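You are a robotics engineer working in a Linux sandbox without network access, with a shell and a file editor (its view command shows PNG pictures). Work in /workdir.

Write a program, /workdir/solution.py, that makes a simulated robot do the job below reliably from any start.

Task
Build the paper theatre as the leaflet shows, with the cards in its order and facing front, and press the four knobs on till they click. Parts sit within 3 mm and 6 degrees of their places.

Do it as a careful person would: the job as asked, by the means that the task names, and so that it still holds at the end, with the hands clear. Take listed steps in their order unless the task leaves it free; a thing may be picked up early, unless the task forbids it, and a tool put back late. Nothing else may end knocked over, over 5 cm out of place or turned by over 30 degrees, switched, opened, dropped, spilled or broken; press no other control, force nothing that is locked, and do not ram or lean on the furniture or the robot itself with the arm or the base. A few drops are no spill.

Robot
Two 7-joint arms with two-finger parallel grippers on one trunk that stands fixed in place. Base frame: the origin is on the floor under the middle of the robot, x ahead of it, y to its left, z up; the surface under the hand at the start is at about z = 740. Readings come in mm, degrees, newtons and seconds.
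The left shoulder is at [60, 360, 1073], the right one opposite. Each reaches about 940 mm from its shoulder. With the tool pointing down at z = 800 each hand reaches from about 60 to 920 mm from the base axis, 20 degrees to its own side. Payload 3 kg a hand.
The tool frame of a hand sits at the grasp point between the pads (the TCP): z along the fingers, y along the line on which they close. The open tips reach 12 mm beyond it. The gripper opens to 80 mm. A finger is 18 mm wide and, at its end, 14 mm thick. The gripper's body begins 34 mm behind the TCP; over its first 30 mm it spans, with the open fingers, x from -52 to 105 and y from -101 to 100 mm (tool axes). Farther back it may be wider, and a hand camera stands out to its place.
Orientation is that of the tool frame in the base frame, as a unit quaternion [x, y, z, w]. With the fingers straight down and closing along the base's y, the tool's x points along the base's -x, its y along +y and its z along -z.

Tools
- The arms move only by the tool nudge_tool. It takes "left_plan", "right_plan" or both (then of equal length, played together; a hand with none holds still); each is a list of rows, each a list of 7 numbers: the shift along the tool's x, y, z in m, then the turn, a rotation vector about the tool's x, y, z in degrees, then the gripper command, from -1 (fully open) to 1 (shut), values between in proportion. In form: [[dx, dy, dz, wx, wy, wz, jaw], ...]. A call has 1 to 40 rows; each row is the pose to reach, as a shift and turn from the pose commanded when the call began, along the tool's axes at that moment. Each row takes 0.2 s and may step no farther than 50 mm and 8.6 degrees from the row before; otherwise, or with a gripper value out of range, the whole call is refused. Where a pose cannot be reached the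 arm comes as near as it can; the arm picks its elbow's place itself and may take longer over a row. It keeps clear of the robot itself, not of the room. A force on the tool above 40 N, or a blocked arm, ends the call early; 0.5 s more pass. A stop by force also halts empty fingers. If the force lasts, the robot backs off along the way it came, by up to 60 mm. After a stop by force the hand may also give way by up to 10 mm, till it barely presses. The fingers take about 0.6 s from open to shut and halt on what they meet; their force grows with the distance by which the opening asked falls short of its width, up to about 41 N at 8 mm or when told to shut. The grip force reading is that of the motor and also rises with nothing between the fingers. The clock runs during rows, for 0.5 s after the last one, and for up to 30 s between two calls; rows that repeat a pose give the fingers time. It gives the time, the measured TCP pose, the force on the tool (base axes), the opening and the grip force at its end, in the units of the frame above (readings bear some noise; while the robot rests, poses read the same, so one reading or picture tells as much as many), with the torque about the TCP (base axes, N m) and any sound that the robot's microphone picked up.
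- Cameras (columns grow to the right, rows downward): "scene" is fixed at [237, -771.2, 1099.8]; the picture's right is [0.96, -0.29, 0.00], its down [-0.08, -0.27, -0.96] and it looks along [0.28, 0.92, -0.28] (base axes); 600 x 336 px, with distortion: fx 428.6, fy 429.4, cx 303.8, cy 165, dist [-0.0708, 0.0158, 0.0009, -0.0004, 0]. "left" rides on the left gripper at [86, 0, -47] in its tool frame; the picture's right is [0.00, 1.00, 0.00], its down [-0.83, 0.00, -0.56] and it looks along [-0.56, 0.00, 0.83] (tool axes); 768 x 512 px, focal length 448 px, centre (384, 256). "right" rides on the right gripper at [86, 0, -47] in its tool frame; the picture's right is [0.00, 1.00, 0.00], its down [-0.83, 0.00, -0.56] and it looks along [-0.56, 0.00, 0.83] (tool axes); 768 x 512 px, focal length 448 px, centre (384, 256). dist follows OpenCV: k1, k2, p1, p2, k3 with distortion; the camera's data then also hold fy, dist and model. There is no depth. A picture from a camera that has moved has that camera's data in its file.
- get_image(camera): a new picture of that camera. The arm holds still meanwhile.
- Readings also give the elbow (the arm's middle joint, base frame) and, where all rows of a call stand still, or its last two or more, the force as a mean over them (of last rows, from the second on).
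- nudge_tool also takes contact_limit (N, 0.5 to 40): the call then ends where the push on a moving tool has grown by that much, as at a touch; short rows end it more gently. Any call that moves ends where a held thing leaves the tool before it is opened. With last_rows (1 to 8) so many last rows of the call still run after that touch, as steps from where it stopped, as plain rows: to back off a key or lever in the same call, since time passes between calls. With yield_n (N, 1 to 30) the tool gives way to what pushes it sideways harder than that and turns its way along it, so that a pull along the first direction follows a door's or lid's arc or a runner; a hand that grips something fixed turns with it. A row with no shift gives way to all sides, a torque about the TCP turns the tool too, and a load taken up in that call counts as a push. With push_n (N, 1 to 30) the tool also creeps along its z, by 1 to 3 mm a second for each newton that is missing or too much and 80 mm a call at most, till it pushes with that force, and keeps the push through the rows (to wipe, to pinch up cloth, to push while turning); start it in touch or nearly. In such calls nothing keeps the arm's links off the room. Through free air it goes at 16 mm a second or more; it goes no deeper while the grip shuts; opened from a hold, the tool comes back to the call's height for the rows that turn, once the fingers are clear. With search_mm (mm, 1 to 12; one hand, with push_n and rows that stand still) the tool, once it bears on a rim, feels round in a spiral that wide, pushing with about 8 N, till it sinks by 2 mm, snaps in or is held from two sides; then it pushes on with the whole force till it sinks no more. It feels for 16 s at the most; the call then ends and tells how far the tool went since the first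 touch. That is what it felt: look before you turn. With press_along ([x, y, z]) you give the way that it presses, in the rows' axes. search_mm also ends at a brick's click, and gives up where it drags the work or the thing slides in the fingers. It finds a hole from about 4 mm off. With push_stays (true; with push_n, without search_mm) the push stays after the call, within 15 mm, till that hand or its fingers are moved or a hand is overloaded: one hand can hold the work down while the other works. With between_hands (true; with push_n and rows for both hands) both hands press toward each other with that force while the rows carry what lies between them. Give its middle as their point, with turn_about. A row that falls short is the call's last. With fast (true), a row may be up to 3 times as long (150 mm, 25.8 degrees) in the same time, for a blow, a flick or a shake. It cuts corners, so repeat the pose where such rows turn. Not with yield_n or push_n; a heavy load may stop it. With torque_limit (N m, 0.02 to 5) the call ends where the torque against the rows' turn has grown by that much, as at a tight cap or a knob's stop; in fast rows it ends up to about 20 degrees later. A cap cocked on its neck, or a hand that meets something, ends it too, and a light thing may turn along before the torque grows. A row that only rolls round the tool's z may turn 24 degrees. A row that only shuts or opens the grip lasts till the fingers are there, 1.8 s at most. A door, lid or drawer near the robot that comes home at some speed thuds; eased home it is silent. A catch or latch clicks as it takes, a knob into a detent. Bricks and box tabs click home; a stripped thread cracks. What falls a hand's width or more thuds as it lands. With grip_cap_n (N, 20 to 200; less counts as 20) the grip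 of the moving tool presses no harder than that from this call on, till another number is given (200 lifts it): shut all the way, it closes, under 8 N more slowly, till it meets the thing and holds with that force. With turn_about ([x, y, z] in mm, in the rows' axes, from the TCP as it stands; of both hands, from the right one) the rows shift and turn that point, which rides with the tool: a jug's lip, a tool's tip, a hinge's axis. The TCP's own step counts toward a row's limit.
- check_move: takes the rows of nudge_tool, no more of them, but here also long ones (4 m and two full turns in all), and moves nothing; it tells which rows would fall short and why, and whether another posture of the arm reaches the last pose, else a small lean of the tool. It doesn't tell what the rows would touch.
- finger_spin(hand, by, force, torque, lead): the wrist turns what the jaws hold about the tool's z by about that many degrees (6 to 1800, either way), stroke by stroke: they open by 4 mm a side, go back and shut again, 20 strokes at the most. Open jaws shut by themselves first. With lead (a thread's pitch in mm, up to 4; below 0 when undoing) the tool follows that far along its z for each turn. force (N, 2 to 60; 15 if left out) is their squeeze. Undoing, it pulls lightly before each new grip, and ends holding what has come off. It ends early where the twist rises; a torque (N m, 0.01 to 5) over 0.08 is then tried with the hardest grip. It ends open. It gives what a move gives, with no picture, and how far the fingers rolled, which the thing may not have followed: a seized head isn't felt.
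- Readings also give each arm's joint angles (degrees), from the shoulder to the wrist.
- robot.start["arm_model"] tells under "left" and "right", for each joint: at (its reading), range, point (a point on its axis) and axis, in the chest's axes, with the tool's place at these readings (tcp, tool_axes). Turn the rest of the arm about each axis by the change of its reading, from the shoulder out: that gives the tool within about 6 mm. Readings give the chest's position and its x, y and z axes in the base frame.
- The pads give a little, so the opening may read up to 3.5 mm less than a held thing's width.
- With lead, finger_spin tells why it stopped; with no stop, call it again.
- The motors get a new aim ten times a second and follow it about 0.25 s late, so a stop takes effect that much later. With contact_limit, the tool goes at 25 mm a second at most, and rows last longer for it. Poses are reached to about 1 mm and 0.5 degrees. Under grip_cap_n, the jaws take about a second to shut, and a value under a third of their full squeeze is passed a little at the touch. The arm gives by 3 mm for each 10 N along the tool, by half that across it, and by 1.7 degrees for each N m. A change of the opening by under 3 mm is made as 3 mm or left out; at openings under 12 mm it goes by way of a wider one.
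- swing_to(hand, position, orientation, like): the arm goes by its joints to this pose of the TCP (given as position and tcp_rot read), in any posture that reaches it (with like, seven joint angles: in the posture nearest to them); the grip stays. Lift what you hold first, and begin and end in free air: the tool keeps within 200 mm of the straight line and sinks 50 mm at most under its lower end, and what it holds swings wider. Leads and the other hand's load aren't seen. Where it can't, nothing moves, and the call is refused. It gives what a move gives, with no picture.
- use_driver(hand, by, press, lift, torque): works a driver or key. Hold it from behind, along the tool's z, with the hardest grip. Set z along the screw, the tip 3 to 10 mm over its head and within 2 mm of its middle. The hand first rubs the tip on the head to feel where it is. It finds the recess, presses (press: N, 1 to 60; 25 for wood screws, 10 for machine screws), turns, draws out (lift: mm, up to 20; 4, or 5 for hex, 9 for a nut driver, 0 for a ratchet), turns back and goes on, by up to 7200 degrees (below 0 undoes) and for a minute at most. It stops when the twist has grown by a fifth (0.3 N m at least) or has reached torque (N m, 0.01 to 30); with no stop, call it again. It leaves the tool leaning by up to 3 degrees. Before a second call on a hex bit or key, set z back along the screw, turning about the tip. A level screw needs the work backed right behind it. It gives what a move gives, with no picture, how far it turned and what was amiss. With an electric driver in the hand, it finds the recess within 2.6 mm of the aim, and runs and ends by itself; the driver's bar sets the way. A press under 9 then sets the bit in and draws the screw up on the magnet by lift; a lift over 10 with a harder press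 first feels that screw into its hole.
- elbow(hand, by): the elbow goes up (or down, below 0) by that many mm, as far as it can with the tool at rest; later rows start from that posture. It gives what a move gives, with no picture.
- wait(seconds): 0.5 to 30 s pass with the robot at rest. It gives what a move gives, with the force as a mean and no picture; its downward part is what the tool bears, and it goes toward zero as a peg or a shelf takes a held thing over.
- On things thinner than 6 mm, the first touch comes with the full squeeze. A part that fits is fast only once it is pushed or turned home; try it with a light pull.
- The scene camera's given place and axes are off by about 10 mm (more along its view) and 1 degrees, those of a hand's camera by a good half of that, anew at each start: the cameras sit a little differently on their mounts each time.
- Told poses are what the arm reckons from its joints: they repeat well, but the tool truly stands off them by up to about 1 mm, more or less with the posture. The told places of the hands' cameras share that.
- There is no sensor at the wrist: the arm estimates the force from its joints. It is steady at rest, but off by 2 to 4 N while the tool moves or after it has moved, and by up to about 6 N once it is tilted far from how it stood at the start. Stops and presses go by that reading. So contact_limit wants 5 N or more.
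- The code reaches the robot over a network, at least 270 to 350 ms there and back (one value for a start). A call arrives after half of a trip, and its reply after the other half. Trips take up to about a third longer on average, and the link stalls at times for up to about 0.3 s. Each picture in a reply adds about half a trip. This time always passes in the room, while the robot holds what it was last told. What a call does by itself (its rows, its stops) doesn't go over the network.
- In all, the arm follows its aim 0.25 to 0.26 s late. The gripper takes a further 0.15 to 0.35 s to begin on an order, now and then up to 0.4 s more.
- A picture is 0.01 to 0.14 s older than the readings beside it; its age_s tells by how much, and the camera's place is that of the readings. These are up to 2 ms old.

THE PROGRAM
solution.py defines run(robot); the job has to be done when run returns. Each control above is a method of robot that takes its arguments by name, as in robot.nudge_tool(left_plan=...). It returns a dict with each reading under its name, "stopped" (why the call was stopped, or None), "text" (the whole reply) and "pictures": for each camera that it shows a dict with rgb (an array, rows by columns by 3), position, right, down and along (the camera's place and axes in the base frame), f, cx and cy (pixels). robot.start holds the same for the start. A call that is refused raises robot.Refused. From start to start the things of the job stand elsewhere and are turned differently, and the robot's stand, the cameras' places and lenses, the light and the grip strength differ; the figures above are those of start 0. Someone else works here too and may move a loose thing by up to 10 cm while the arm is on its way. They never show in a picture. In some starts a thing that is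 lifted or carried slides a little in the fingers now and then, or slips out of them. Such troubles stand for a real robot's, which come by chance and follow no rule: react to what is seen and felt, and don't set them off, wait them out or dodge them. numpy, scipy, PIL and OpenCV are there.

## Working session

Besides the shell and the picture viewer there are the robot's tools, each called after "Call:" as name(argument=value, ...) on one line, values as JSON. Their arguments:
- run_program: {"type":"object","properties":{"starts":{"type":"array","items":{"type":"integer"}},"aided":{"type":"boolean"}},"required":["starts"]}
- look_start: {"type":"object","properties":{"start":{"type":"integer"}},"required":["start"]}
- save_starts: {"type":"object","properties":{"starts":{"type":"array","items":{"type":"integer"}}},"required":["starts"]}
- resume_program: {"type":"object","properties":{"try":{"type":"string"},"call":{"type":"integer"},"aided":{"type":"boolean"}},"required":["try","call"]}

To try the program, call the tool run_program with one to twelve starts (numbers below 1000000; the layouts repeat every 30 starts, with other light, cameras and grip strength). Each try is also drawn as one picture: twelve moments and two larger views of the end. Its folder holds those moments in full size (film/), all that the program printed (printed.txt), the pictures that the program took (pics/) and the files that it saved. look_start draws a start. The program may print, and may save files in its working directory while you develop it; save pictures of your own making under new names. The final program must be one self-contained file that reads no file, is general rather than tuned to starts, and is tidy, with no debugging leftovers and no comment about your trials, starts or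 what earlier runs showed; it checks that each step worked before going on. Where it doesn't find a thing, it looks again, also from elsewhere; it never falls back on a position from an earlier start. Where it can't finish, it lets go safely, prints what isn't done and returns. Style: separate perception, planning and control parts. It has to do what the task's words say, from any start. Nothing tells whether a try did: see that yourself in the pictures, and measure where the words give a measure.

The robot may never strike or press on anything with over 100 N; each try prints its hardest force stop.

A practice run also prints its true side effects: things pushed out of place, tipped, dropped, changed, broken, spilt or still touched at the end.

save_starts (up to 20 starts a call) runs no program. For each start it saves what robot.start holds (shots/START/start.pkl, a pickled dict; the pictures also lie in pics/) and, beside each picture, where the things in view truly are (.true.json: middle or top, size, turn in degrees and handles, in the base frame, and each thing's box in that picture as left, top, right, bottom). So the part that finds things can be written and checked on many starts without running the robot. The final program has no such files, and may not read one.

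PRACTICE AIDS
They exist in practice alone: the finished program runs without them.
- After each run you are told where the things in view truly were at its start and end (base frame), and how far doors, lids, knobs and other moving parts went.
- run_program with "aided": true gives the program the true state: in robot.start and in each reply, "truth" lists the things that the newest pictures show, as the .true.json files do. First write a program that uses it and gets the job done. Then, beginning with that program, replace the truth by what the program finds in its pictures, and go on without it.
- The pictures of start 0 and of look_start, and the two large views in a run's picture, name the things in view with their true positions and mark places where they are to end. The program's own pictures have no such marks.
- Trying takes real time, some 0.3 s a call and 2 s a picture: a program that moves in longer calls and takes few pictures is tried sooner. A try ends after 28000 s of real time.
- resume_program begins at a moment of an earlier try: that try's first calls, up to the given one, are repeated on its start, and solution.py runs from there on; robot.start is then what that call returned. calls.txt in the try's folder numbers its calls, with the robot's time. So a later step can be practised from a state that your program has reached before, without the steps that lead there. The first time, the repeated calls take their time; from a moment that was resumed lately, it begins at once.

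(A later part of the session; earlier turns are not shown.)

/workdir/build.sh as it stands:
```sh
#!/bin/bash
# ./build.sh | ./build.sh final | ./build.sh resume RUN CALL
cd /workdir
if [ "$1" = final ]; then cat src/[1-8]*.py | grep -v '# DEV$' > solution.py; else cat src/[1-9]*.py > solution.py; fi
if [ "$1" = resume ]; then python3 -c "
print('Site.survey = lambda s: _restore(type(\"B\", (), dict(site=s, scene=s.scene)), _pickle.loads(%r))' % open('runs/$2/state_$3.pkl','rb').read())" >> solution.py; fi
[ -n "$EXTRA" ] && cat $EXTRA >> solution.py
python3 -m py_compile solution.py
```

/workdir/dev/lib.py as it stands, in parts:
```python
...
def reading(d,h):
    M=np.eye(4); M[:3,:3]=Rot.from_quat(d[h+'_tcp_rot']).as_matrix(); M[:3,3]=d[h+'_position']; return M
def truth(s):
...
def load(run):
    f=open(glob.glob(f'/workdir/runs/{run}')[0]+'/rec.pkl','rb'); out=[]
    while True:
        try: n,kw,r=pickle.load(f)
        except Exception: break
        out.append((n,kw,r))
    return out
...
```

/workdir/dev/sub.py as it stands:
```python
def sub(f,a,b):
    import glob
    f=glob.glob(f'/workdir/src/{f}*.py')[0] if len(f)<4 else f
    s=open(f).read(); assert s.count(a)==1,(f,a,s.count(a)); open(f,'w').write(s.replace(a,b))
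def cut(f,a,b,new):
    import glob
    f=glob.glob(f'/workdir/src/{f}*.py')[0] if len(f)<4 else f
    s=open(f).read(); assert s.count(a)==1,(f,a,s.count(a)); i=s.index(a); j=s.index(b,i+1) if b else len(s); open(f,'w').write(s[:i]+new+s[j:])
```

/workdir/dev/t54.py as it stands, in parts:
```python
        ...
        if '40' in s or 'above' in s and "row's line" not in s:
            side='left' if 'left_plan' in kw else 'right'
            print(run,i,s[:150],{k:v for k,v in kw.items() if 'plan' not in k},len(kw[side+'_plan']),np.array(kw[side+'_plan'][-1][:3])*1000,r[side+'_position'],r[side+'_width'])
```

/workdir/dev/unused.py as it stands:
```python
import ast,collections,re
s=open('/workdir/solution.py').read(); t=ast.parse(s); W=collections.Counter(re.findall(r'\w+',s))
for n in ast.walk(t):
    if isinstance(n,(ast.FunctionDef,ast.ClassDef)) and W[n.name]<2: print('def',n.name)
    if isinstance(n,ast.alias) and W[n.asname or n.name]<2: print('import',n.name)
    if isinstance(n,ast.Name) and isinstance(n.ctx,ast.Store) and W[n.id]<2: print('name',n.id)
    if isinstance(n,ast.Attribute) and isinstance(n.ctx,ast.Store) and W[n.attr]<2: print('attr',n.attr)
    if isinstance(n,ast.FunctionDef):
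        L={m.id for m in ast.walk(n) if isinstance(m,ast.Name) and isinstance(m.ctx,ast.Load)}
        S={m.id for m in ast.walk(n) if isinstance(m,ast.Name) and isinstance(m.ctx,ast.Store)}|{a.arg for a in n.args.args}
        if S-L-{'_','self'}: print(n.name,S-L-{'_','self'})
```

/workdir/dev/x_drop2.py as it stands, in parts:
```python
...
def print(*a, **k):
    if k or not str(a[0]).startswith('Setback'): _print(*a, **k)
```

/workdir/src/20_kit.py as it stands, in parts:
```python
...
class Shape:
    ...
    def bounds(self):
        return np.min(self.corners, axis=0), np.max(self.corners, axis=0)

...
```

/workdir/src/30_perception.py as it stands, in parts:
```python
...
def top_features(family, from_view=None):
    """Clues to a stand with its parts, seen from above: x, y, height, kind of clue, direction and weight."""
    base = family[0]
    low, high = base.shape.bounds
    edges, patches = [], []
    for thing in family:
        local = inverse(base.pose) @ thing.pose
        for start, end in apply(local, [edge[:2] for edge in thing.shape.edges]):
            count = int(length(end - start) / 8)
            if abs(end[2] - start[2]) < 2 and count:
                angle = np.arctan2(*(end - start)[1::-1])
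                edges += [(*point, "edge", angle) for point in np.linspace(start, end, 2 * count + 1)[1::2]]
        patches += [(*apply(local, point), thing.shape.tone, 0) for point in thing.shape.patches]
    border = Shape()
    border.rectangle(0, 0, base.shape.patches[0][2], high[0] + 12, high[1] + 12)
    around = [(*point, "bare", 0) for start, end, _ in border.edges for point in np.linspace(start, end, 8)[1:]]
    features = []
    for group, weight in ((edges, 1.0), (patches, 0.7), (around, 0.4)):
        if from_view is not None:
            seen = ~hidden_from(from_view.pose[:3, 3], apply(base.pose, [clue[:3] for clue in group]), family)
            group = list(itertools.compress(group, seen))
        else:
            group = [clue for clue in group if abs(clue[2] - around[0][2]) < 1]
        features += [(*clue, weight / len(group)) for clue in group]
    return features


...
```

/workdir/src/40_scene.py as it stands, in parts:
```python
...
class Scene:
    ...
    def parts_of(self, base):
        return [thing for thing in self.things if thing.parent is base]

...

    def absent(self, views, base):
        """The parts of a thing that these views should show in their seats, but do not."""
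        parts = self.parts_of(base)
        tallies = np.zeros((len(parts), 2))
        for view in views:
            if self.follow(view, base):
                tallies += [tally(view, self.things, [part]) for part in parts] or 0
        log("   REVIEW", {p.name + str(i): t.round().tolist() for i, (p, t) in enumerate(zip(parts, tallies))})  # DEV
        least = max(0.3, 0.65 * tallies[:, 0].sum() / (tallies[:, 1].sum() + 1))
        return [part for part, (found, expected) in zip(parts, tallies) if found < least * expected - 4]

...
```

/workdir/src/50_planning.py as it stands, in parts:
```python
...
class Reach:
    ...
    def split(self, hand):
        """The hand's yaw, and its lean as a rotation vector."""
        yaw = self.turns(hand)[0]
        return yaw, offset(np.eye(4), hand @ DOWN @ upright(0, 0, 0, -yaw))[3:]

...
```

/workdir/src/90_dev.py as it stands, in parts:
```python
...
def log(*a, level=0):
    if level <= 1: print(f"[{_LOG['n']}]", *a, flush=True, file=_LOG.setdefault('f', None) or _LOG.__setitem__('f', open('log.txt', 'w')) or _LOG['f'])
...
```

```bash
cd /workdir; grep -h REVIEW runs/048_start184/log.txt | tr -d "'" | sed 's/\.0//g'; grep -B9 "knob slipped" runs/048_start177/log.txt | sed 's/  */ /g' | cut -c1-130; cat > dev/t55.py <<'EOF'
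import glob,re,sys,numpy as np
for f in sorted(glob.glob(f'/workdir/runs/{sys.argv[1]}*/log.txt')):
    for l in open(f):
        if 'REVIEW' in l:
            d=eval(l[l.index('{'):]); T=np.array(list(d.values())).reshape(-1,2); u=T[:,0].sum()/(T[:,1].sum()+1)
            print(f[-11:-8],len(d),round(u,2),[(k,int(a),int(b)) for k,(a,b) in d.items() if a<0.6*b-1])
EOF
python3 dev/t55.py 048
```

```text
[347]    REVIEW {roof0: [372, 393], hill1: [17, 27], cloud2: [57, 57], curtain3: [71, 79], lake4: [34, 75], mountain5: [28, 36], meadow6: [91, 97], sky7: [57, 57], wall8: [22, 26], wall9: [23, 28], knob10: [44, 45], knob11: [43, 43], knob12: [40, 42], knob13: [42, 43], house14: [56, 59], boat15: [58, 65], tree16: [54, 59]}
[385] follow stage 0.73 [-0.47 -0.03 -0.45 -0.2 -0.07 -0.05]
[385] then 0.89 [-0.28 -0.08 -0.3 -0.24 -0.11 -0.09]
[385] VERIFY knob 0.86 [ 0.11 -0.6 -0.05 -0.04 0.18 -0. ]
[385] PICK knob left 0.0 [ 0. 0. -15. 0. 0. 0.]
[387] follow knob strip 0.89 [-1.53 -0.7 -0.02 0. 0. 0.25]
[389] follow knob strip 0.94 [ 0.07 0.73 -0.06 0.02 0.02 -0.29]
[389] focus 0.91 [ 0.06 0.03 0.41 -0.08 -0.02 0. ]
[391] gripped 16.3 24.8 [ 0. 0.3 -0.7] [ 0.31 0.09 -0.35 0.18 -0.07 0.07]
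[393] !! stopped in row 18 (left hand): the held thing left the tool; the commanded pose is now the measured one thud 0.0
[393] TROUBLE the knob slipped out of the fingers
176 17 0.86 []
177 9 0.86 []
178 3 0.87 []
178 17 0.88 []
179 17 0.87 [('lake4', 27, 50)]
180 8 0.9 []
180 17 0.9 []
181 4 0.86 []
181 17 0.85 []
182 17 0.88 []
183 17 0.89 [('wall9', 38, 69)]
184 17 0.9 [('lake4', 34, 75)]
185 17 0.9 []
186 17 0.94 []
187 17 0.91 []
```

```bash
cd /workdir/dev && cat > e.py <<'EOF'
from sub import *
sub('30','    low, high = base.shape.bounds\n','    high = base.shape.bounds[1]\n')
cut('40','''    def absent(self''','''        for view in views:''','''    def absent(self, views, base):
        """The parts of a thing that the views should show in their seats, but do not. Under the roof, cards stay."""
        roofed = any(part.kind == "roof" for part in self.parts_of(base))
        parts = [part for part in self.parts_of(base) if not (roofed and part.kind in self.LEANS)]
        tallies = np.zeros((len(parts), 2))
''')
sub('40','Under the roof, cards stay.','The roof locks most in.')
sub('40','least = max(0.3, 0.65 * tallies[:, 0].sum() / (tallies[:, 1].sum() + 1))','least = np.clip(0.65 * tallies[:, 0].sum() / (tallies[:, 1].sum() + 1), 0.3, 0.48)')
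EOF
python3 e.py; cd ..; ./build.sh; cd dev; cat > t56.py <<'EOF'
from lib import *
import re
# where real slips happened
for f in sorted(glob.glob('/workdir/runs/0[1-9]*/log.txt')):
    run=f.split('/')[3]
    if run[:3] not in sys.argv[1:]: continue
    L=[l for l in open(f) if 'TROUBLE' in l and 'slipped' in l]
    if not L: continue
    rec=load(run)
    for l in L:
        n=int(l[1:l.index(']')]); _,kw,r=rec[n]; s='left' if 'left_plan' in kw else 'right'
        k=n-1
        while s+'_position' not in rec[k][2]: k-=1
        print(run,n,l.split()[3],re.findall(r'row \d+',r['stopped'] or ''),len(kw[s+'_plan']),rec[k][2][s+'_position'],r[s+'_position'],round(r['time_s']-rec[k][2]['time_s'],1))
EOF
python3 t56.py 018 029 037 048
```

```text
018_start136 333 knob ['row 5'] 23 [413.7, -253.9, 785.3] [413.1, -253.8, 898.4] 1.8
018_start139 253 roof ['row 5'] 16 [613.8, -317.8, 785.0] [613.7, -318.0, 905.5] 1.9
018_start141 126 wall ['row 4'] 19 [621.4, -302.6, 864.9] [621.7, -303.2, 948.9] 1.5
018_start144 297 knob ['row 17'] 19 [452.6, -401.1, 785.1] [640.2, -223.2, 934.2] 4.3
029_start156 149 cloud ['row 6'] 16 [666.6, 261.7, 864.1] [666.2, 261.3, 988.6] 1.9
029_start162 129 wall ['row 4'] 16 [660.4, -153.2, 864.7] [660.1, -153.2, 933.3] 1.4
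037_start169 179 mountain ['row 10'] 17 [665.6, 129.0, 865.0] [676.9, 64.8, 999.0] 2.9
037_start169 245 mountain ['row 1'] 19 [540.1, 157.4, 864.9] [540.1, 157.4, 868.1] 0.8
048_start177 232 hill [] 19 [448.0, 280.0, 864.9] [675.7, 53.0, 1000.5] 4.7
048_start177 393 knob ['row 18'] 19 [457.1, -269.7, 785.4] [651.9, -48.6, 934.2] 4.5
048_start178 105 wall ['row 5'] 15 [845.1, -327.8, 863.8] [844.6, -328.2, 966.3] 1.8
048_start180 208 hill ['row 5'] 5 [451.3, 264.5, 844.8] [451.8, 263.9, 863.8] 1.6
048_start181 117 wall ['row 6'] 17 [768.4, -118.5, 864.5] [768.3, -118.3, 993.4] 1.9
```

```bash
cd /workdir && ./build.sh final && python3 dev/unused.py; awk 'length>120' solution.py; grep -nE "open\(|pickle|imwrite|truth|print\(|import " solution.py | cut -c1-120; grep -niE '(#|""").*\b(trial|debug|todo|earlier run|practice|test)' solution.py | cut -c1-140; awk 'BEGIN{b=0} /^$/{b++; if(b==3)print "3 blanks at "NR; next}{b=0}' solution.py; tail -62 solution.py; rm -rf bak/src_1140; cp -r src bak/src_1140; cp solution.py bak/final_1140.py
```

```text
def __getitem__
6:import collections
7:import contextlib
8:import functools
9:import itertools
10:import operator
12:import cv2
13:import numpy as np
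14:from scipy.linalg import block_diag
15:from scipy.optimize import least_squares, linear_sum_assignment, linprog
16:from scipy.spatial import ConvexHull, KDTree
17:from scipy.spatial.transform import Rotation
386:    def footprint(self, place, margin):
855:        corners = np.vstack([base.footprint(base.pose, 12) for base in self.bases()])
1081:        corners = base.footprint(place, 4)
1082:        field = np.minimum(self.field[0], base.footprint(base.pose, 6).min(axis=0)), \
1083:            np.maximum(self.field[1], base.footprint(base.pose, 6).max(axis=0))
1085:            cv2.intersectConvexConvex(corners, other.footprint(other.pose, 4))[0] > 0
1936:        return min(110, -cv2.pointPolygonTest(base.footprint(place, 0), apply(part.pose, part.shape.middle)[:2], Tr
2664:            print(f"Setback: {trouble}.")
2727:    print("Not done: " + ", ".join(builder.undone()) if builder.undone() else "The theatre is built.")
3 blanks at 1101
3 blanks at 2142
            if isinstance(trouble, Lost):
                self.scene.lose(trouble.part)

    def advance(self, steps):
        """Does the next thing: brings a part to its seat, or makes room for that."""
        plan = plan_transfer(self.scene, self.site.reaches, steps[0])
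        slide = plan.cost > AWKWARD and plan_slide(self.scene, self.site.reaches, steps, plan)
        if slide:
            self.handler.drag(slide)
        elif plan.cost < IMPOSSIBLE:
            self.handler.transfer(plan)
        else:
            raise Stuck(f"no arm can bring the {plan.part.name} to its place")

    def review(self):
        """Looks the stage over after a setback. What that brings to light does not call for another look."""
        with self.attempt():
            self.site.review()
        self.reviewed = self.setbacks

    def build(self):
        self.site.survey()
        for _ in range(90):
            steps = open_steps(self.scene)
            if not steps:
                self.site.review()
            if not steps or self.setbacks > PATIENCE or any(arm.load for arm in self.site.arms.values()):
                return
            with self.attempt():
                if self.scene.lost:
                    Rescue(self.handler, self.scene.lost[0]).run()
                elif self.setbacks > self.reviewed:
                    self.review()
                else:
                    self.advance(steps)
            self.free_hands()

    def free_hands(self):
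        """Lets go of whatever the hands still hold."""
        for arm in self.site.arms.values():
            for get_rid in (self.handler.put_back, self.handler.set_down):
                with self.attempt():
                    if arm.load is not None:
                        arm.park(self.scene.headroom())
                        get_rid(arm)
            with self.attempt():
                if arm.load is None and not arm.opening:
                    arm.withdraw(min(arm.width + 18, OPEN), self.scene.headroom())

    def undone(self):
        steps = building_steps() if "stage" in self.scene.missing() else open_steps(self.scene)
        return [name for step in steps for name, _ in step]


def run(robot):
    builder = Builder(robot)
    with builder.attempt():
        builder.build()
    builder.free_hands()
    with builder.attempt():
        builder.site.park()
    print("Not done: " + ", ".join(builder.undone()) if builder.undone() else "The theatre is built.")
```

```bash
cd /workdir && sed -i "s/| grep -v '# DEV\$' > solution.py/| grep -v '# DEV\$' | awk '\/^\$\/{if(++b>2)next} !\/^\$\/{b=0} 1' > solution.py/" build.sh && ./build.sh final && diff solution.py bak/final_1140.py; cp solution.py bak/final_1140.py; sed -n 1096,1103p solution.py
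```

```text
1100a1101,1102
> 
> 
2137a2140
> 
        standing = [thing for thing in self.things if thing.parent is None or thing.parent in self.things]
        tops = [apply(thing.pose, thing.shape.corners)[:, 2].max() for thing in (*standing, *loose)]
        return max(tops + [TABLE + POST_TOP]) + 20


def render(view, things, stride=4):
    """For a coarse grid of a view's pixels: the depth of the nearest thing, and its index (-1 where there is none)."""
    pixels = np.stack(np.meshgrid(*[np.arange((stride - 1) / 2, size, stride) for size in view.size]), axis=-1)
```

Call:
run_program(starts=[188,189,190,191,192,193,194,195,196,197,198,199])

```text
start 188: the program ran to its end; ended at 774 s after 364 calls; force stops 0; side effects: none; picture: runs/049_start188/film.png
truly, at the start (base frame, mm): theatre stage middle [620.0, -73.0, 809.0], turned -12.0 degrees; side wall middle [750.0, -298.0, 801.0], turned -100.0 degrees; side wall middle [738.0, -367.0, 801.0], turned 80.0 degrees; sky card middle [755.0, 172.0, 795.0], turned -89.0 degrees; cloud card middle [548.0, 169.0, 795.0], turned -89.0 degrees; mountain card middle [672.0, 171.0, 795.0], turned -89.0 degrees; hill card middle [506.0, 168.0, 795.0], turned -89.0 degrees; lake card middle [632.0, 170.0, 795.0], turned -89.0 degrees; meadow card middle [713.0, 172.0, 795.0], turned -89.0 degrees; curtain card middle [590.0, 170.0, 795.0], turned -89.0 degrees; theatre roof middle [577.0, -289.0, 760.0], turned -85.0 degrees; tree figure middle [457.0, -92.0, 771.0], turned -98.0 degrees; house figure middle [473.0, 17.0, 767.0], turned -98.0 degrees; boat figure middle [465.0, -38.0, 769.0], turned -98.0 degrees; roof knob middle [441.0, -255.0, 759.0], turned -79.0 degrees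; roof knob middle [449.0, -299.0, 759.0], turned -79.0 degrees
truly, at the end (base frame, mm): theatre stage middle [651.0, -81.0, 809.0], turned -18.0 degrees; side wall middle [592.0, -45.0, 804.0], turned -18.0 degrees; side wall middle [721.0, -86.0, 804.0], turned 162.0 degrees; sky card middle [669.0, -22.0, 808.0], turned -18.0 degrees; cloud card middle [666.0, -37.0, 808.0], turned -18.0 degrees; mountain card middle [661.0, -51.0, 808.0], turned -18.0 degrees; hill card middle [657.0, -66.0, 808.0], turned -18.0 degrees; lake card middle [651.0, -80.0, 808.0], turned -18.0 degrees; meadow card middle [648.0, -94.0, 808.0], turned -17.0 degrees; curtain card middle [643.0, -108.0, 808.0], turned -18.0 degrees; theatre roof middle [656.0, -65.0, 880.0], turned 162.0 degrees; tree figure middle [583.0, -124.0, 775.0], turned -18.0 degrees; house figure middle [633.0, -140.0, 771.0], turned 162.0 degrees; boat figure middle [682.0, -156.0, 773.0], turned -18.0 degrees; roof knob middle [569.0, -82.0, 877.0], turned -78.0 degrees; roof knob middle [743.0, -49.0, 877.0], turned -18.0 degrees
The theatre is built.

start 189: the program ran to its end; ended at 729 s after 354 calls; force stops 0; side effects: none; picture: runs/049_start189/film.png
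truly, at the start (base frame, mm): theatre stage middle [618.0, 5.0, 809.0], turned -89.0 degrees; side wall middle [712.0, -257.0, 801.0], turned -94.0 degrees; side wall middle [707.0, -326.0, 801.0], turned 86.0 degrees; sky card middle [733.0, 242.0, 795.0], turned -89.0 degrees; cloud card middle [527.0, 238.0, 795.0], turned -89.0 degrees; mountain card middle [651.0, 240.0, 795.0], turned -89.0 degrees; hill card middle [485.0, 237.0, 795.0], turned -89.0 degrees; lake card middle [611.0, 239.0, 795.0], turned -89.0 degrees; meadow card middle [691.0, 241.0, 795.0], turned -89.0 degrees; curtain card middle [569.0, 238.0, 795.0], turned -89.0 degrees; theatre roof middle [558.0, -263.0, 760.0], turned -95.0 degrees; tree figure middle [474.0, 3.0, 771.0], turned -85.0 degrees; house figure middle [465.0, 113.0, 767.0], turned -85.0 degrees; boat figure middle [470.0, 58.0, 769.0], turned -85.0 degrees; roof knob middle [436.0, -163.0, 759.0], turned -86.0 degrees; roof knob middle [439.0, -208.0, 759.0], turned -86.0 degrees
truly, at the end (base frame, mm): theatre stage middle [618.0, 5.0, 809.0], turned -89.0 degrees; side wall middle [633.0, 74.0, 804.0], turned -89.0 degrees; side wall middle [636.0, -62.0, 804.0], turned 91.0 degrees; sky card middle [679.0, 7.0, 808.0], turned -89.0 degrees; cloud card middle [664.0, 7.0, 808.0], turned -89.0 degrees; mountain card middle [649.0, 7.0, 808.0], turned -89.0 degrees; hill card middle [634.0, 5.0, 808.0], turned -89.0 degrees; lake card middle [619.0, 6.0, 808.0], turned -89.0 degrees; meadow card middle [605.0, 5.0, 808.0], turned -89.0 degrees; curtain card middle [589.0, 5.0, 808.0], turned -88.0 degrees; theatre roof middle [634.0, 6.0, 880.0], turned -89.0 degrees; tree figure middle [555.0, 56.0, 775.0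], turned -89.0 degrees; house figure middle [556.0, 4.0, 771.0], turned -89.0 degrees; boat figure middle [557.0, -48.0, 773.0], turned -88.0 degrees; roof knob middle [594.0, -73.0, 877.0], turned -89.0 degrees; roof knob middle [675.0, 85.0, 877.0], turned -59.0 degrees
The theatre is built.

start 190: the program ran to its end; ended at 775 s after 358 calls; force stops 0; side effects: none; picture: runs/049_start190/film.png
truly, at the start (base frame, mm): theatre stage middle [557.0, 38.0, 809.0], turned -14.0 degrees; side wall middle [632.0, -152.0, 801.0], turned -69.0 degrees; side wall middle [658.0, -217.0, 801.0], turned 111.0 degrees; sky card middle [649.0, 280.0, 795.0], turned -85.0 degrees; cloud card middle [443.0, 262.0, 795.0], turned -85.0 degrees; mountain card middle [567.0, 273.0, 795.0], turned -85.0 degrees; hill card middle [401.0, 258.0, 795.0], turned -85.0 degrees; lake card middle [526.0, 269.0, 795.0], turned -85.0 degrees; meadow card middle [607.0, 276.0, 795.0], turned -85.0 degrees; curtain card middle [485.0, 266.0, 795.0], turned -85.0 degrees; theatre roof middle [473.0, -188.0, 760.0], turned -85.0 degrees; tree figure middle [345.0, 21.0, 771.0], turned -108.0 degrees; house figure middle [380.0, 126.0, 767.0], turned -108.0 degrees; boat figure middle [363.0, 73.0, 769.0], turned -108.0 degrees; roof knob middle [360.0, -98.0, 759.0], turned -98.0 degrees; roof knob middle [354.0, -142.0, 759.0], turned -98.0 degrees
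truly, at the end (base frame, mm): theatre stage middle [556.0, 40.0, 809.0], turned -14.0 degrees; side wall middle [494.0, 72.0, 804.0], turned -14.0 degrees; side wall middle [626.0, 38.0, 804.0], turned 166.0 degrees; sky card middle [571.0, 99.0, 808.0], turned -14.0 degrees; cloud card middle [567.0, 85.0, 808.0], turned -14.0 degrees; mountain card middle [563.0, 70.0, 808.0], turned -15.0 degrees; hill card middle [560.0, 55.0, 808.0], turned -15.0 degrees; lake card middle [556.0, 41.0, 808.0], turned -14.0 degrees; meadow card middle [552.0, 26.0, 808.0], turned -14.0 degrees; curtain card middle [548.0, 12.0, 808.0], turned -15.0 degrees; theatre roof middle [560.0, 56.0, 880.0], turned -15.0 degrees; tree figure middle [490.0, -7.0, 775.0], turned -14.0 degrees; house figure middle [541.0, -20.0, 771.0], turned -14.0 degrees; boat figure middle [591.0, -33.0, 773.0], turned -14.0 degrees; roof knob middle [495.0, 115.0, 877.0], turned -75.0 degrees; roof knob middle [625.0, -5.0, 877.0], turned -104.0 degrees
The theatre is built.

start 191: the program ran to its end; ended at 997 s after 447 calls; force stops 0; side effects: none; picture: runs/049_start191/film.png
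truly, at the start (base frame, mm): theatre stage middle [625.0, -96.0, 809.0], turned 62.0 degrees; side wall middle [740.0, -273.0, 801.0], turned -87.0 degrees; side wall middle [744.0, -342.0, 801.0], turned 93.0 degrees; sky card middle [732.0, 114.0, 795.0], turned -98.0 degrees; cloud card middle [527.0, 141.0, 795.0], turned -98.0 degrees; mountain card middle [650.0, 125.0, 795.0], turned -98.0 degrees; hill card middle [486.0, 147.0, 795.0], turned -98.0 degrees; lake card middle [610.0, 131.0, 795.0], turned -98.0 degrees; meadow card middle [690.0, 120.0, 795.0], turned -98.0 degrees; curtain card middle [569.0, 136.0, 795.0], turned -98.0 degrees; theatre roof middle [580.0, -375.0, 760.0], turned -100.0 degrees; tree figure middle [458.0, -127.0, 771.0], turned -95.0 degrees; house figure middle [467.0, -18.0, 767.0], turned -95.0 degrees; boat figure middle [463.0, -72.0, 769.0], turned -95.0 degrees; roof knob middle [460.0, -294.0, 759.0], turned -89.0 degrees; roof knob middle [460.0, -339.0, 759.0], turned -89.0 degrees
truly, at the end (base frame, mm): theatre stage middle [683.0, -93.0, 809.0], turned 37.0 degrees; side wall middle [619.0, -121.0, 804.0], turned 37.0 degrees; side wall middle [728.0, -39.0, 804.0], turned -143.0 degrees; sky card middle [645.0, -44.0, 808.0], turned 37.0 degrees; cloud card middle [656.0, -55.0, 808.0], turned 37.0 degrees; mountain card middle [664.0, -68.0, 808.0], turned 37.0 degrees; hill card middle [674.0, -79.0, 808.0], turned 37.0 degrees; lake card middle [682.0, -92.0, 808.0], turned 37.0 degrees; meadow card middle [692.0, -104.0, 808.0], turned 37.0 degrees; curtain card middle [701.0, -115.0, 808.0], turned 37.0 degrees; tree figure middle [679.0, -174.0, 775.0], turned -143.0 degrees; house figure middle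 [720.0, -142.0, 771.0], turned -143.0 degrees; boat figure middle [762.0, -111.0, 773.0], turned 37.0 degrees; orange brush pen middle [528.0, -567.0, 759.0], turned -90.0 degrees; blue brush pen middle [528.0, -533.0, 759.0], turned -90.0 degrees; green brush pen middle [528.0, -603.0, 759.0], turned -90.0 degrees
Setback: the wall slipped out of the fingers.
Setback: the knob slipped out of the fingers.
Setback: the knob slipped out of the fingers.
The theatre is built.

start 192: the program ran to its end; ended at 707 s after 336 calls; force stops 0; side effects: none; picture: runs/049_start192/film.png
truly, at the start (base frame, mm): theatre stage middle [603.0, 34.0, 809.0], turned -123.0 degrees; side wall middle [660.0, -150.0, 801.0], turned -90.0 degrees; side wall middle [659.0, -219.0, 801.0], turned 90.0 degrees; sky card middle [682.0, 258.0, 795.0], turned -97.0 degrees; cloud card middle [477.0, 282.0, 795.0], turned -97.0 degrees; mountain card middle [600.0, 268.0, 795.0], turned -97.0 degrees; hill card middle [435.0, 288.0, 795.0], turned -97.0 degrees; lake card middle [560.0, 272.0, 795.0], turned -97.0 degrees; meadow card middle [640.0, 263.0, 795.0], turned -97.0 degrees; curtain card middle [519.0, 277.0, 795.0], turned -97.0 degrees; theatre roof middle [502.0, -241.0, 760.0], turned -102.0 degrees; tree figure middle [421.0, -31.0, 771.0], turned -60.0 degrees; house figure middle [366.0, 64.0, 767.0], turned -60.0 degrees; boat figure middle [393.0, 17.0, 769.0], turned -60.0 degrees; roof knob middle [367.0, -155.0, 759.0], turned -90.0 degrees; roof knob middle [367.0, -200.0, 759.0], turned -90.0 degrees
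truly, at the end (base frame, mm): theatre stage middle [603.0, 35.0, 809.0], turned -123.0 degrees; side wall middle [580.0, -31.0, 804.0], turned 57.0 degrees; side wall middle [653.0, 83.0, 804.0], turned -123.0 degrees; sky card middle [654.0, 2.0, 808.0], turned -123.0 degrees; cloud card middle [642.0, 10.0, 808.0], turned -123.0 degrees; mountain card middle [630.0, 18.0, 808.0], turned -123.0 degrees; lake card middle [604.0, 34.0, 808.0], turned -123.0 degrees; meadow card middle [592.0, 43.0, 808.0], turned -123.0 degrees; curtain card middle [579.0, 51.0, 808.0], turned -123.0 degrees; theatre roof middle [616.0, 26.0, 880.0], turned -123.0 degrees; tree figure middle [579.0, 112.0, 775.0], turned -123.0 degrees; house figure middle [551.0, 69.0, 771.0], turned -123.0 degrees; boat figure middle [523.0, 24.0, 773.0], turned -123.0 degrees; roof knob middle [694.0, 69.0, 877.0], turned -62.0 degrees; roof knob middle [623.0, 114.0, 877.0], turned -62.0 degrees; roof knob middle [539.0, -17.0, 877.0], turned -93.0 degrees
The theatre is built.

start 193: the program ran to its end; ended at 766 s after 341 calls; force stops 0; side effects: none; picture: runs/049_start193/film.png
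truly, at the start (base frame, mm): theatre stage middle [601.0, -106.0, 809.0], turned 92.0 degrees; side wall middle [700.0, -296.0, 801.0], turned -87.0 degrees; side wall middle [704.0, -365.0, 801.0], turned 93.0 degrees; sky card middle [664.0, 130.0, 795.0], turned -88.0 degrees; cloud card middle [458.0, 123.0, 795.0], turned -88.0 degrees; mountain card middle [582.0, 127.0, 795.0], turned -88.0 degrees; hill card middle [416.0, 121.0, 795.0], turned -88.0 degrees; lake card middle [542.0, 126.0, 795.0], turned -88.0 degrees; meadow card middle [622.0, 129.0, 795.0], turned -88.0 degrees; curtain card middle [500.0, 124.0, 795.0], turned -88.0 degrees; theatre roof middle [534.0, -394.0, 760.0], turned -98.0 degrees; tree figure middle [440.0, -171.0, 771.0], turned -66.0 degrees; house figure middle [396.0, -71.0, 767.0], turned -66.0 degrees; boat figure middle [418.0, -121.0, 769.0], turned -66.0 degrees; roof knob middle [381.0, -243.0, 759.0], turned -86.0 degrees; roof knob middle [384.0, -288.0, 759.0], turned -86.0 degrees
truly, at the end (base frame, mm): theatre stage middle [623.0, -142.0, 809.0], turned 119.0 degrees; side wall middle [576.0, -91.0, 804.0], turned -61.0 degrees; side wall middle [642.0, -210.0, 804.0], turned 119.0 degrees; sky card middle [570.0, -172.0, 808.0], turned 119.0 degrees; cloud card middle [583.0, -165.0, 808.0], turned 119.0 degrees; mountain card middle [596.0, -157.0, 808.0], turned 119.0 degrees; hill card middle [609.0, -150.0, 808.0], turned 119.0 degrees; lake card middle [623.0, -144.0, 808.0], turned 119.0 degrees; meadow card middle [635.0, -135.0, 808.0], turned 119.0 degrees; curtain card middle [649.0, -129.0, 808.0], turned 118.0 degrees; theatre roof middle [609.0, -150.0, 880.0], turned -61.0 degrees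; tree figure middle [702.0, -158.0, 775.0], turned -62.0 degrees; house figure middle [677.0, -112.0, 771.0], turned -61.0 degrees; boat figure middle [652.0, -67.0, 773.0], turned -62.0 degrees; roof knob middle [535.0, -102.0, 877.0], turned -92.0 degrees; roof knob middle [609.0, -62.0, 877.0], turned -91.0 degrees
The theatre is built.

start 194: the program ran to its end; ended at 700 s after 353 calls; force stops 0; side effects: none; picture: runs/049_start194/film.png
truly, at the start (base frame, mm): theatre stage middle [622.0, 44.0, 809.0], turned -92.0 degrees; side wall middle [752.0, -164.0, 801.0], turned -80.0 degrees; side wall middle [764.0, -233.0, 801.0], turned 100.0 degrees; sky card middle [785.0, 273.0, 795.0], turned -87.0 degrees; cloud card middle [578.0, 264.0, 795.0], turned -87.0 degrees; mountain card middle [702.0, 270.0, 795.0], turned -87.0 degrees; hill card middle [536.0, 262.0, 795.0], turned -87.0 degrees; lake card middle [662.0, 268.0, 795.0], turned -87.0 degrees; meadow card middle [743.0, 271.0, 795.0], turned -87.0 degrees; curtain card middle [620.0, 266.0, 795.0], turned -87.0 degrees; theatre roof middle [577.0, -223.0, 760.0], turned -90.0 degrees; tree figure middle [451.0, 1.0, 771.0], turned -104.0 degrees; house figure middle [477.0, 108.0, 767.0], turned -104.0 degrees; boat figure middle [464.0, 54.0, 769.0], turned -104.0 degrees; roof knob middle [469.0, -103.0, 759.0], turned -89.0 degrees; roof knob middle [470.0, -148.0, 759.0], turned -89.0 degrees
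truly, at the end (base frame, mm): theatre stage middle [622.0, 44.0, 809.0], turned -92.0 degrees; side wall middle [640.0, 112.0, 804.0], turned -92.0 degrees; sky card middle [683.0, 43.0, 808.0], turned -92.0 degrees; cloud card middle [668.0, 43.0, 808.0], turned -92.0 degrees; mountain card middle [653.0, 43.0, 808.0], turned -92.0 degrees; lake card middle [623.0, 45.0, 808.0], turned -92.0 degrees; meadow card middle [608.0, 45.0, 808.0], turned -92.0 degrees; curtain card middle [593.0, 46.0, 808.0], turned -92.0 degrees; theatre roof middle [637.0, 44.0, 880.0], turned -92.0 degrees; tree figure middle [562.0, 98.0, 775.0], turned -92.0 degrees; house figure middle [560.0, 46.0, 771.0], turned -92.0 degrees; boat figure middle [558.0, -6.0, 773.0], turned -92.0 degrees; roof knob middle [598.0, 123.0, 877.0], turned -62.0 degrees; roof knob middle [682.0, 120.0, 877.0], turned -81.0 degrees; roof knob middle [594.0, -33.0, 877.0], turned -91.0 degrees; roof knob middle [678.0, -35.0, 877.0], turned -115.0 degrees
Setback: the knob slipped out of the fingers.
The theatre is built.

start 195: the program ran to its end; ended at 726 s after 340 calls; force stops 0; side effects: none; picture: runs/049_start195/film.png
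truly, at the start (base frame, mm): theatre stage middle [671.0, -8.0, 809.0], turned 107.0 degrees; side wall middle [794.0, -222.0, 801.0], turned -77.0 degrees; side wall middle [809.0, -290.0, 801.0], turned 103.0 degrees; sky card middle [836.0, 200.0, 795.0], turned -97.0 degrees; cloud card middle [631.0, 225.0, 795.0], turned -97.0 degrees; mountain card middle [755.0, 210.0, 795.0], turned -97.0 degrees; hill card middle [589.0, 230.0, 795.0], turned -97.0 degrees; lake card middle [714.0, 215.0, 795.0], turned -97.0 degrees; meadow card middle [795.0, 205.0, 795.0], turned -97.0 degrees; curtain card middle [673.0, 220.0, 795.0], turned -97.0 degrees; theatre roof middle [617.0, -261.0, 760.0], turned -93.0 degrees; tree figure middle [502.0, -95.0, 771.0], turned -104.0 degrees; house figure middle [528.0, 12.0, 767.0], turned -104.0 degrees; boat figure middle [515.0, -42.0, 769.0], turned -104.0 degrees; roof knob middle [493.0, -188.0, 759.0], turned -92.0 degrees; roof knob middle [491.0, -233.0, 759.0], turned -92.0 degrees
truly, at the end (base frame, mm): theatre stage middle [672.0, -7.0, 809.0], turned 107.0 degrees; side wall middle [636.0, 54.0, 804.0], turned -73.0 degrees; side wall middle [676.0, -76.0, 804.0], turned 107.0 degrees; sky card middle [613.0, -24.0, 808.0], turned 107.0 degrees; cloud card middle [628.0, -20.0, 808.0], turned 107.0 degrees; mountain card middle [642.0, -15.0, 808.0], turned 107.0 degrees; hill card middle [656.0, -11.0, 808.0], turned 107.0 degrees; lake card middle [671.0, -6.0, 808.0], turned 107.0 degrees; meadow card middle [685.0, -2.0, 808.0], turned 107.0 degrees; curtain card middle [699.0, 2.0, 808.0], turned 107.0 degrees; theatre roof middle [656.0, -11.0, 880.0], turned -73.0 degrees; tree figure middle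 [746.0, -38.0, 775.0], turned -73.0 degrees; house figure middle [731.0, 12.0, 771.0], turned -73.0 degrees; boat figure middle [715.0, 62.0, 773.0], turned -73.0 degrees; roof knob middle [593.0, 51.0, 877.0], turned -73.0 degrees; roof knob middle [674.0, 75.0, 877.0], turned -73.0 degrees
The theatre is built.

start 196: the program ran to its end; ended at 998 s after 459 calls; force stops 0; side effects: none; picture: runs/049_start196/film.png
truly, at the start (base frame, mm): theatre stage middle [619.0, 16.0, 809.0], turned -98.0 degrees; side wall middle [656.0, -179.0, 801.0], turned -84.0 degrees; side wall middle [664.0, -249.0, 801.0], turned 96.0 degrees; sky card middle [664.0, 226.0, 795.0], turned -93.0 degrees; cloud card middle [458.0, 237.0, 795.0], turned -93.0 degrees; mountain card middle [582.0, 230.0, 795.0], turned -93.0 degrees; hill card middle [416.0, 240.0, 795.0], turned -93.0 degrees; lake card middle [542.0, 233.0, 795.0], turned -93.0 degrees; meadow card middle [622.0, 228.0, 795.0], turned -93.0 degrees; curtain card middle [500.0, 235.0, 795.0], turned -93.0 degrees; theatre roof middle [513.0, -202.0, 760.0], turned -91.0 degrees; tree figure middle [412.0, -38.0, 771.0], turned -79.0 degrees; house figure middle [390.0, 70.0, 767.0], turned -79.0 degrees; boat figure middle [401.0, 16.0, 769.0], turned -79.0 degrees; roof knob middle [399.0, -120.0, 759.0], turned -84.0 degrees; roof knob middle [404.0, -165.0, 759.0], turned -84.0 degrees
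truly, at the end (base frame, mm): theatre stage middle [606.0, -1.0, 809.0], turned -97.0 degrees; side wall middle [631.0, 64.0, 804.0], turned -97.0 degrees; side wall middle [614.0, -71.0, 804.0], turned 83.0 degrees; sky card middle [667.0, -9.0, 808.0], turned -97.0 degrees; cloud card middle [652.0, -7.0, 808.0], turned -97.0 degrees; mountain card middle [637.0, -5.0, 808.0], turned -97.0 degrees; lake card middle [607.0, -2.0, 808.0], turned -97.0 degrees; meadow card middle [593.0, 1.0, 808.0], turned -97.0 degrees; curtain card middle [578.0, 3.0, 808.0], turned -97.0 degrees; theatre roof middle [622.0, -4.0, 880.0], turned -97.0 degrees; tree figure middle [551.0, 58.0, 775.0], turned -97.0 degrees; house figure middle [545.0, 6.0, 771.0], turned -97.0 degrees; boat figure middle [538.0, -45.0, 773.0], turned -97.0 degrees; roof knob middle [590.0, 79.0, 877.0], turned -97.0 degrees; roof knob middle [674.0, 69.0, 877.0], turned -67.0 degrees; roof knob middle [571.0, -75.0, 877.0], turned -97.0 degrees
Setback: the meadow slipped out of the fingers.
Setback: the meadow could not be picked up where it lay.
The theatre is built.

start 197: the program ran to its end; ended at 928 s after 417 calls; force stops 0; side effects: none; picture: runs/049_start197/film.png
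truly, at the start (base frame, mm): theatre stage middle [793.0, -6.0, 809.0], turned 14.0 degrees; side wall middle [823.0, -189.0, 801.0], turned -97.0 degrees; side wall middle [814.0, -259.0, 801.0], turned 83.0 degrees; sky card middle [828.0, 247.0, 795.0], turned -85.0 degrees; cloud card middle [623.0, 229.0, 795.0], turned -85.0 degrees; mountain card middle [746.0, 240.0, 795.0], turned -85.0 degrees; hill card middle [581.0, 225.0, 795.0], turned -85.0 degrees; lake card middle [706.0, 236.0, 795.0], turned -85.0 degrees; meadow card middle [787.0, 243.0, 795.0], turned -85.0 degrees; curtain card middle [665.0, 233.0, 795.0], turned -85.0 degrees; theatre roof middle [664.0, -217.0, 760.0], turned -94.0 degrees; tree figure middle [548.0, -49.0, 771.0], turned -86.0 degrees; house figure middle [539.0, 61.0, 767.0], turned -86.0 degrees; boat figure middle [544.0, 6.0, 769.0], turned -86.0 degrees; roof knob middle [556.0, -192.0, 759.0], turned -92.0 degrees; roof knob middle [554.0, -237.0, 759.0], turned -92.0 degrees
truly, at the end (base frame, mm): theatre stage middle [683.0, -55.0, 809.0], turned 10.0 degrees; side wall middle [613.0, -51.0, 804.0], turned 10.0 degrees; side wall middle [747.0, -27.0, 804.0], turned -170.0 degrees; sky card middle [671.0, 5.0, 808.0], turned 10.0 degrees; cloud card middle [674.0, -10.0, 808.0], turned 10.0 degrees; mountain card middle [677.0, -25.0, 808.0], turned 10.0 degrees; lake card middle [683.0, -54.0, 808.0], turned 10.0 degrees; meadow card middle [686.0, -69.0, 808.0], turned 10.0 degrees; curtain card middle [688.0, -83.0, 808.0], turned 10.0 degrees; theatre roof middle [680.0, -40.0, 880.0], turned -170.0 degrees; tree figure middle [642.0, -126.0, 775.0], turned 10.0 degrees; house figure middle [694.0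, -116.0, 771.0], turned 10.0 degrees; boat figure middle [745.0, -107.0, 773.0], turned 10.0 degrees; roof knob middle [596.0, -12.0, 877.0], turned -50.0 degrees; roof knob middle [611.0, -95.0, 877.0], turned -108.0 degrees; roof knob middle [764.0, -67.0, 877.0], turned -80.0 degrees
Setback: the boat is not where it was.
The theatre is built.

start 198: the program ran to its end; ended at 1005 s after 447 calls; force stops 0; side effects: none; picture: runs/049_start198/film.png
truly, at the start (base frame, mm): theatre stage middle [694.0, 37.0, 809.0], turned -148.0 degrees; side wall middle [729.0, -181.0, 801.0], turned -64.0 degrees; side wall middle [759.0, -243.0, 801.0], turned 116.0 degrees; sky card middle [728.0, 279.0, 795.0], turned -84.0 degrees; cloud card middle [523.0, 259.0, 795.0], turned -84.0 degrees; mountain card middle [646.0, 271.0, 795.0], turned -84.0 degrees; hill card middle [481.0, 255.0, 795.0], turned -84.0 degrees; lake card middle [606.0, 267.0, 795.0], turned -84.0 degrees; meadow card middle [686.0, 275.0, 795.0], turned -84.0 degrees; curtain card middle [564.0, 263.0, 795.0], turned -84.0 degrees; theatre roof middle [561.0, -196.0, 760.0], turned 81.0 degrees; tree figure middle [522.0, 27.0, 771.0], turned -56.0 degrees; house figure middle [461.0, 119.0, 767.0], turned -56.0 degrees; boat figure middle [492.0, 73.0, 769.0], turned -56.0 degrees; roof knob middle [438.0, -86.0, 759.0], turned -89.0 degrees; roof knob middle [439.0, -131.0, 759.0], turned -89.0 degrees
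truly, at the end (base frame, mm): theatre stage middle [674.0, 8.0, 809.0], turned -159.0 degrees; side wall middle [616.0, -31.0, 804.0], turned 21.0 degrees; side wall middle [743.0, 17.0, 804.0], turned -159.0 degrees; sky card middle [696.0, -49.0, 808.0], turned -159.0 degrees; cloud card middle [690.0, -35.0, 808.0], turned -160.0 degrees; mountain card middle [686.0, -21.0, 808.0], turned -159.0 degrees; hill card middle [680.0, -7.0, 808.0], turned -159.0 degrees; lake card middle [674.0, 7.0, 808.0], turned -159.0 degrees; meadow card middle [670.0, 21.0, 808.0], turned -159.0 degrees; curtain card middle [665.0, 36.0, 808.0], turned -160.0 degrees; theatre roof middle [679.0, -7.0, 880.0], turned 21.0 degrees; tree figure middle [701.0, 84.0, 775.0], turned 21.0 degrees; house figure middle [653.0, 66.0, 771.0], turned 21.0 degrees; boat figure middle [604.0, 48.0, 773.0], turned -159.0 degrees; roof knob middle [738.0, 59.0, 877.0], turned -70.0 degrees; roof knob middle [592.0, 5.0, 877.0], turned -69.0 degrees
Setback: cannot make out the house in the fingers.
Setback: the knob is not in its place.
The theatre is built.

start 199: the program ran to its end; ended at 812 s after 384 calls; force stops 0; side effects: none; picture: runs/049_start199/film.png
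truly, at the start (base frame, mm): theatre stage middle [736.0, -54.0, 809.0], turned -110.0 degrees; side wall middle [765.0, -265.0, 801.0], turned -58.0 degrees; side wall middle [803.0, -324.0, 801.0], turned 122.0 degrees; sky card middle [749.0, 153.0, 795.0], turned -91.0 degrees; cloud card middle [542.0, 157.0, 795.0], turned -91.0 degrees; mountain card middle [666.0, 155.0, 795.0], turned -91.0 degrees; hill card middle [500.0, 158.0, 795.0], turned -91.0 degrees; lake card middle [626.0, 156.0, 795.0], turned -91.0 degrees; meadow card middle [707.0, 154.0, 795.0], turned -91.0 degrees; curtain card middle [584.0, 157.0, 795.0], turned -91.0 degrees; theatre roof middle [614.0, -318.0, 760.0], turned -91.0 degrees; tree figure middle [514.0, -95.0, 771.0], turned -112.0 degrees; house figure middle [556.0, 7.0, 767.0], turned -112.0 degrees; boat figure middle [535.0, -44.0, 769.0], turned -112.0 degrees; roof knob middle [478.0, -229.0, 759.0], turned -90.0 degrees; roof knob middle [478.0, -274.0, 759.0], turned -90.0 degrees
truly, at the end (base frame, mm): theatre stage middle [682.0, -98.0, 809.0], turned -87.0 degrees; side wall middle [695.0, -29.0, 804.0], turned -87.0 degrees; side wall middle [701.0, -165.0, 804.0], turned 93.0 degrees; sky card middle [743.0, -94.0, 808.0], turned -87.0 degrees; cloud card middle [727.0, -95.0, 808.0], turned -87.0 degrees; hill card middle [698.0, -97.0, 808.0], turned -87.0 degrees; lake card middle [683.0, -98.0, 808.0], turned -87.0 degrees; meadow card middle [667.0, -98.0, 808.0], turned -87.0 degrees; curtain card middle [653.0, -98.0, 808.0], turned -87.0 degrees; theatre roof middle [698.0, -97.0, 880.0], turned -87.0 degrees; tree figure middle [617.0, -49.0, 775.0], turned -87.0 degrees; house figure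 middle [619.0, -101.0, 771.0], turned -87.0 degrees; boat figure middle [622.0, -153.0, 773.0], turned -87.0 degrees; roof knob middle [652.0, -21.0, 877.0], turned -88.0 degrees; roof knob middle [659.0, -176.0, 877.0], turned -97.0 degrees; roof knob middle [743.0, -173.0, 877.0], turned -118.0 degrees
Setback: the hill slipped out of the fingers.
The theatre is built.
```

```bash
cd /workdir; ls runs/049_start191 runs/049_start191/film | tr '\n' ' '; ls runs/049_start191/pics | tail -3; tail -3 runs/049_start191/calls.txt | cut -c1-160; python3 - <<'EOF'
import glob,cv2,numpy as np
ims=[]
for d in sorted(glob.glob('/workdir/runs/049_*')):
    f=sorted(glob.glob(d+'/pics/*.png'),key=lambda f:int(f.split('/')[-1].split('_')[0]))[-2]
    im=cv2.rotate(cv2.imread(f),cv2.ROTATE_180)[90:470,184:584]; im=cv2.resize(im,(300,285),interpolation=cv2.INTER_AREA); cv2.putText(im,d[-3:],(4,20),0,0.7,(0,0,255),2); ims.append(im)
cv2.imwrite('/tmp/m.png',np.vstack([np.hstack(ims[i:i+4]) for i in (0,4,8)]))
EOF
```

```text
runs/049_start191: calls.txt film film.png pics printed.txt solution.py  runs/049_start191/film: 00_0s.png 01_39s.png 02_81s.png 03_124s.png 04_183s.png 05_233s.png 06_326s.png 07_405s.png 08_558s.png 09_774s.png 10_859s.png 11_997s.png 496_right.png
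498_right.json
498_right.png
445 990.0 s nudge_tool
446 990.4 s get_image
447 996.9 s nudge_tool
```

View /tmp/m.png

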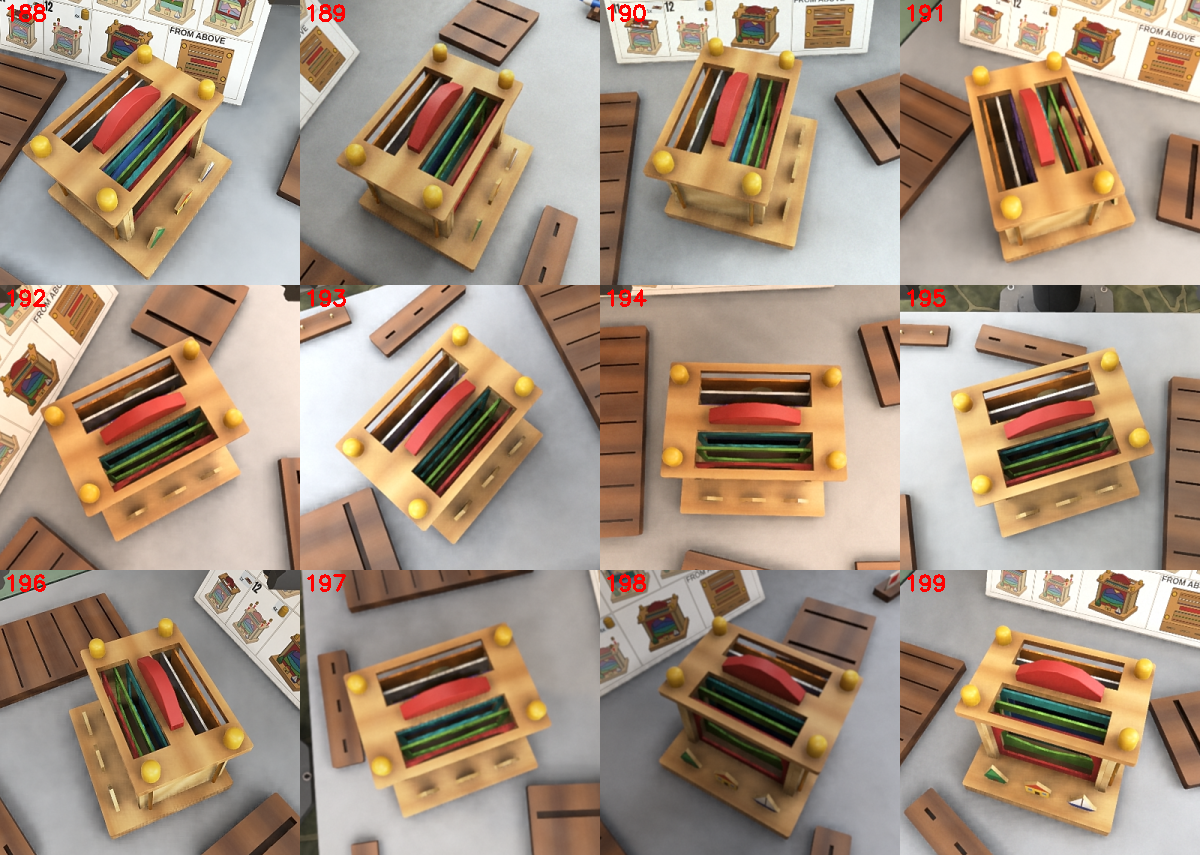

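```bash
cd /workdir && cmp solution.py runs/049_start199/solution.py && echo identical
```

```text
identical
```

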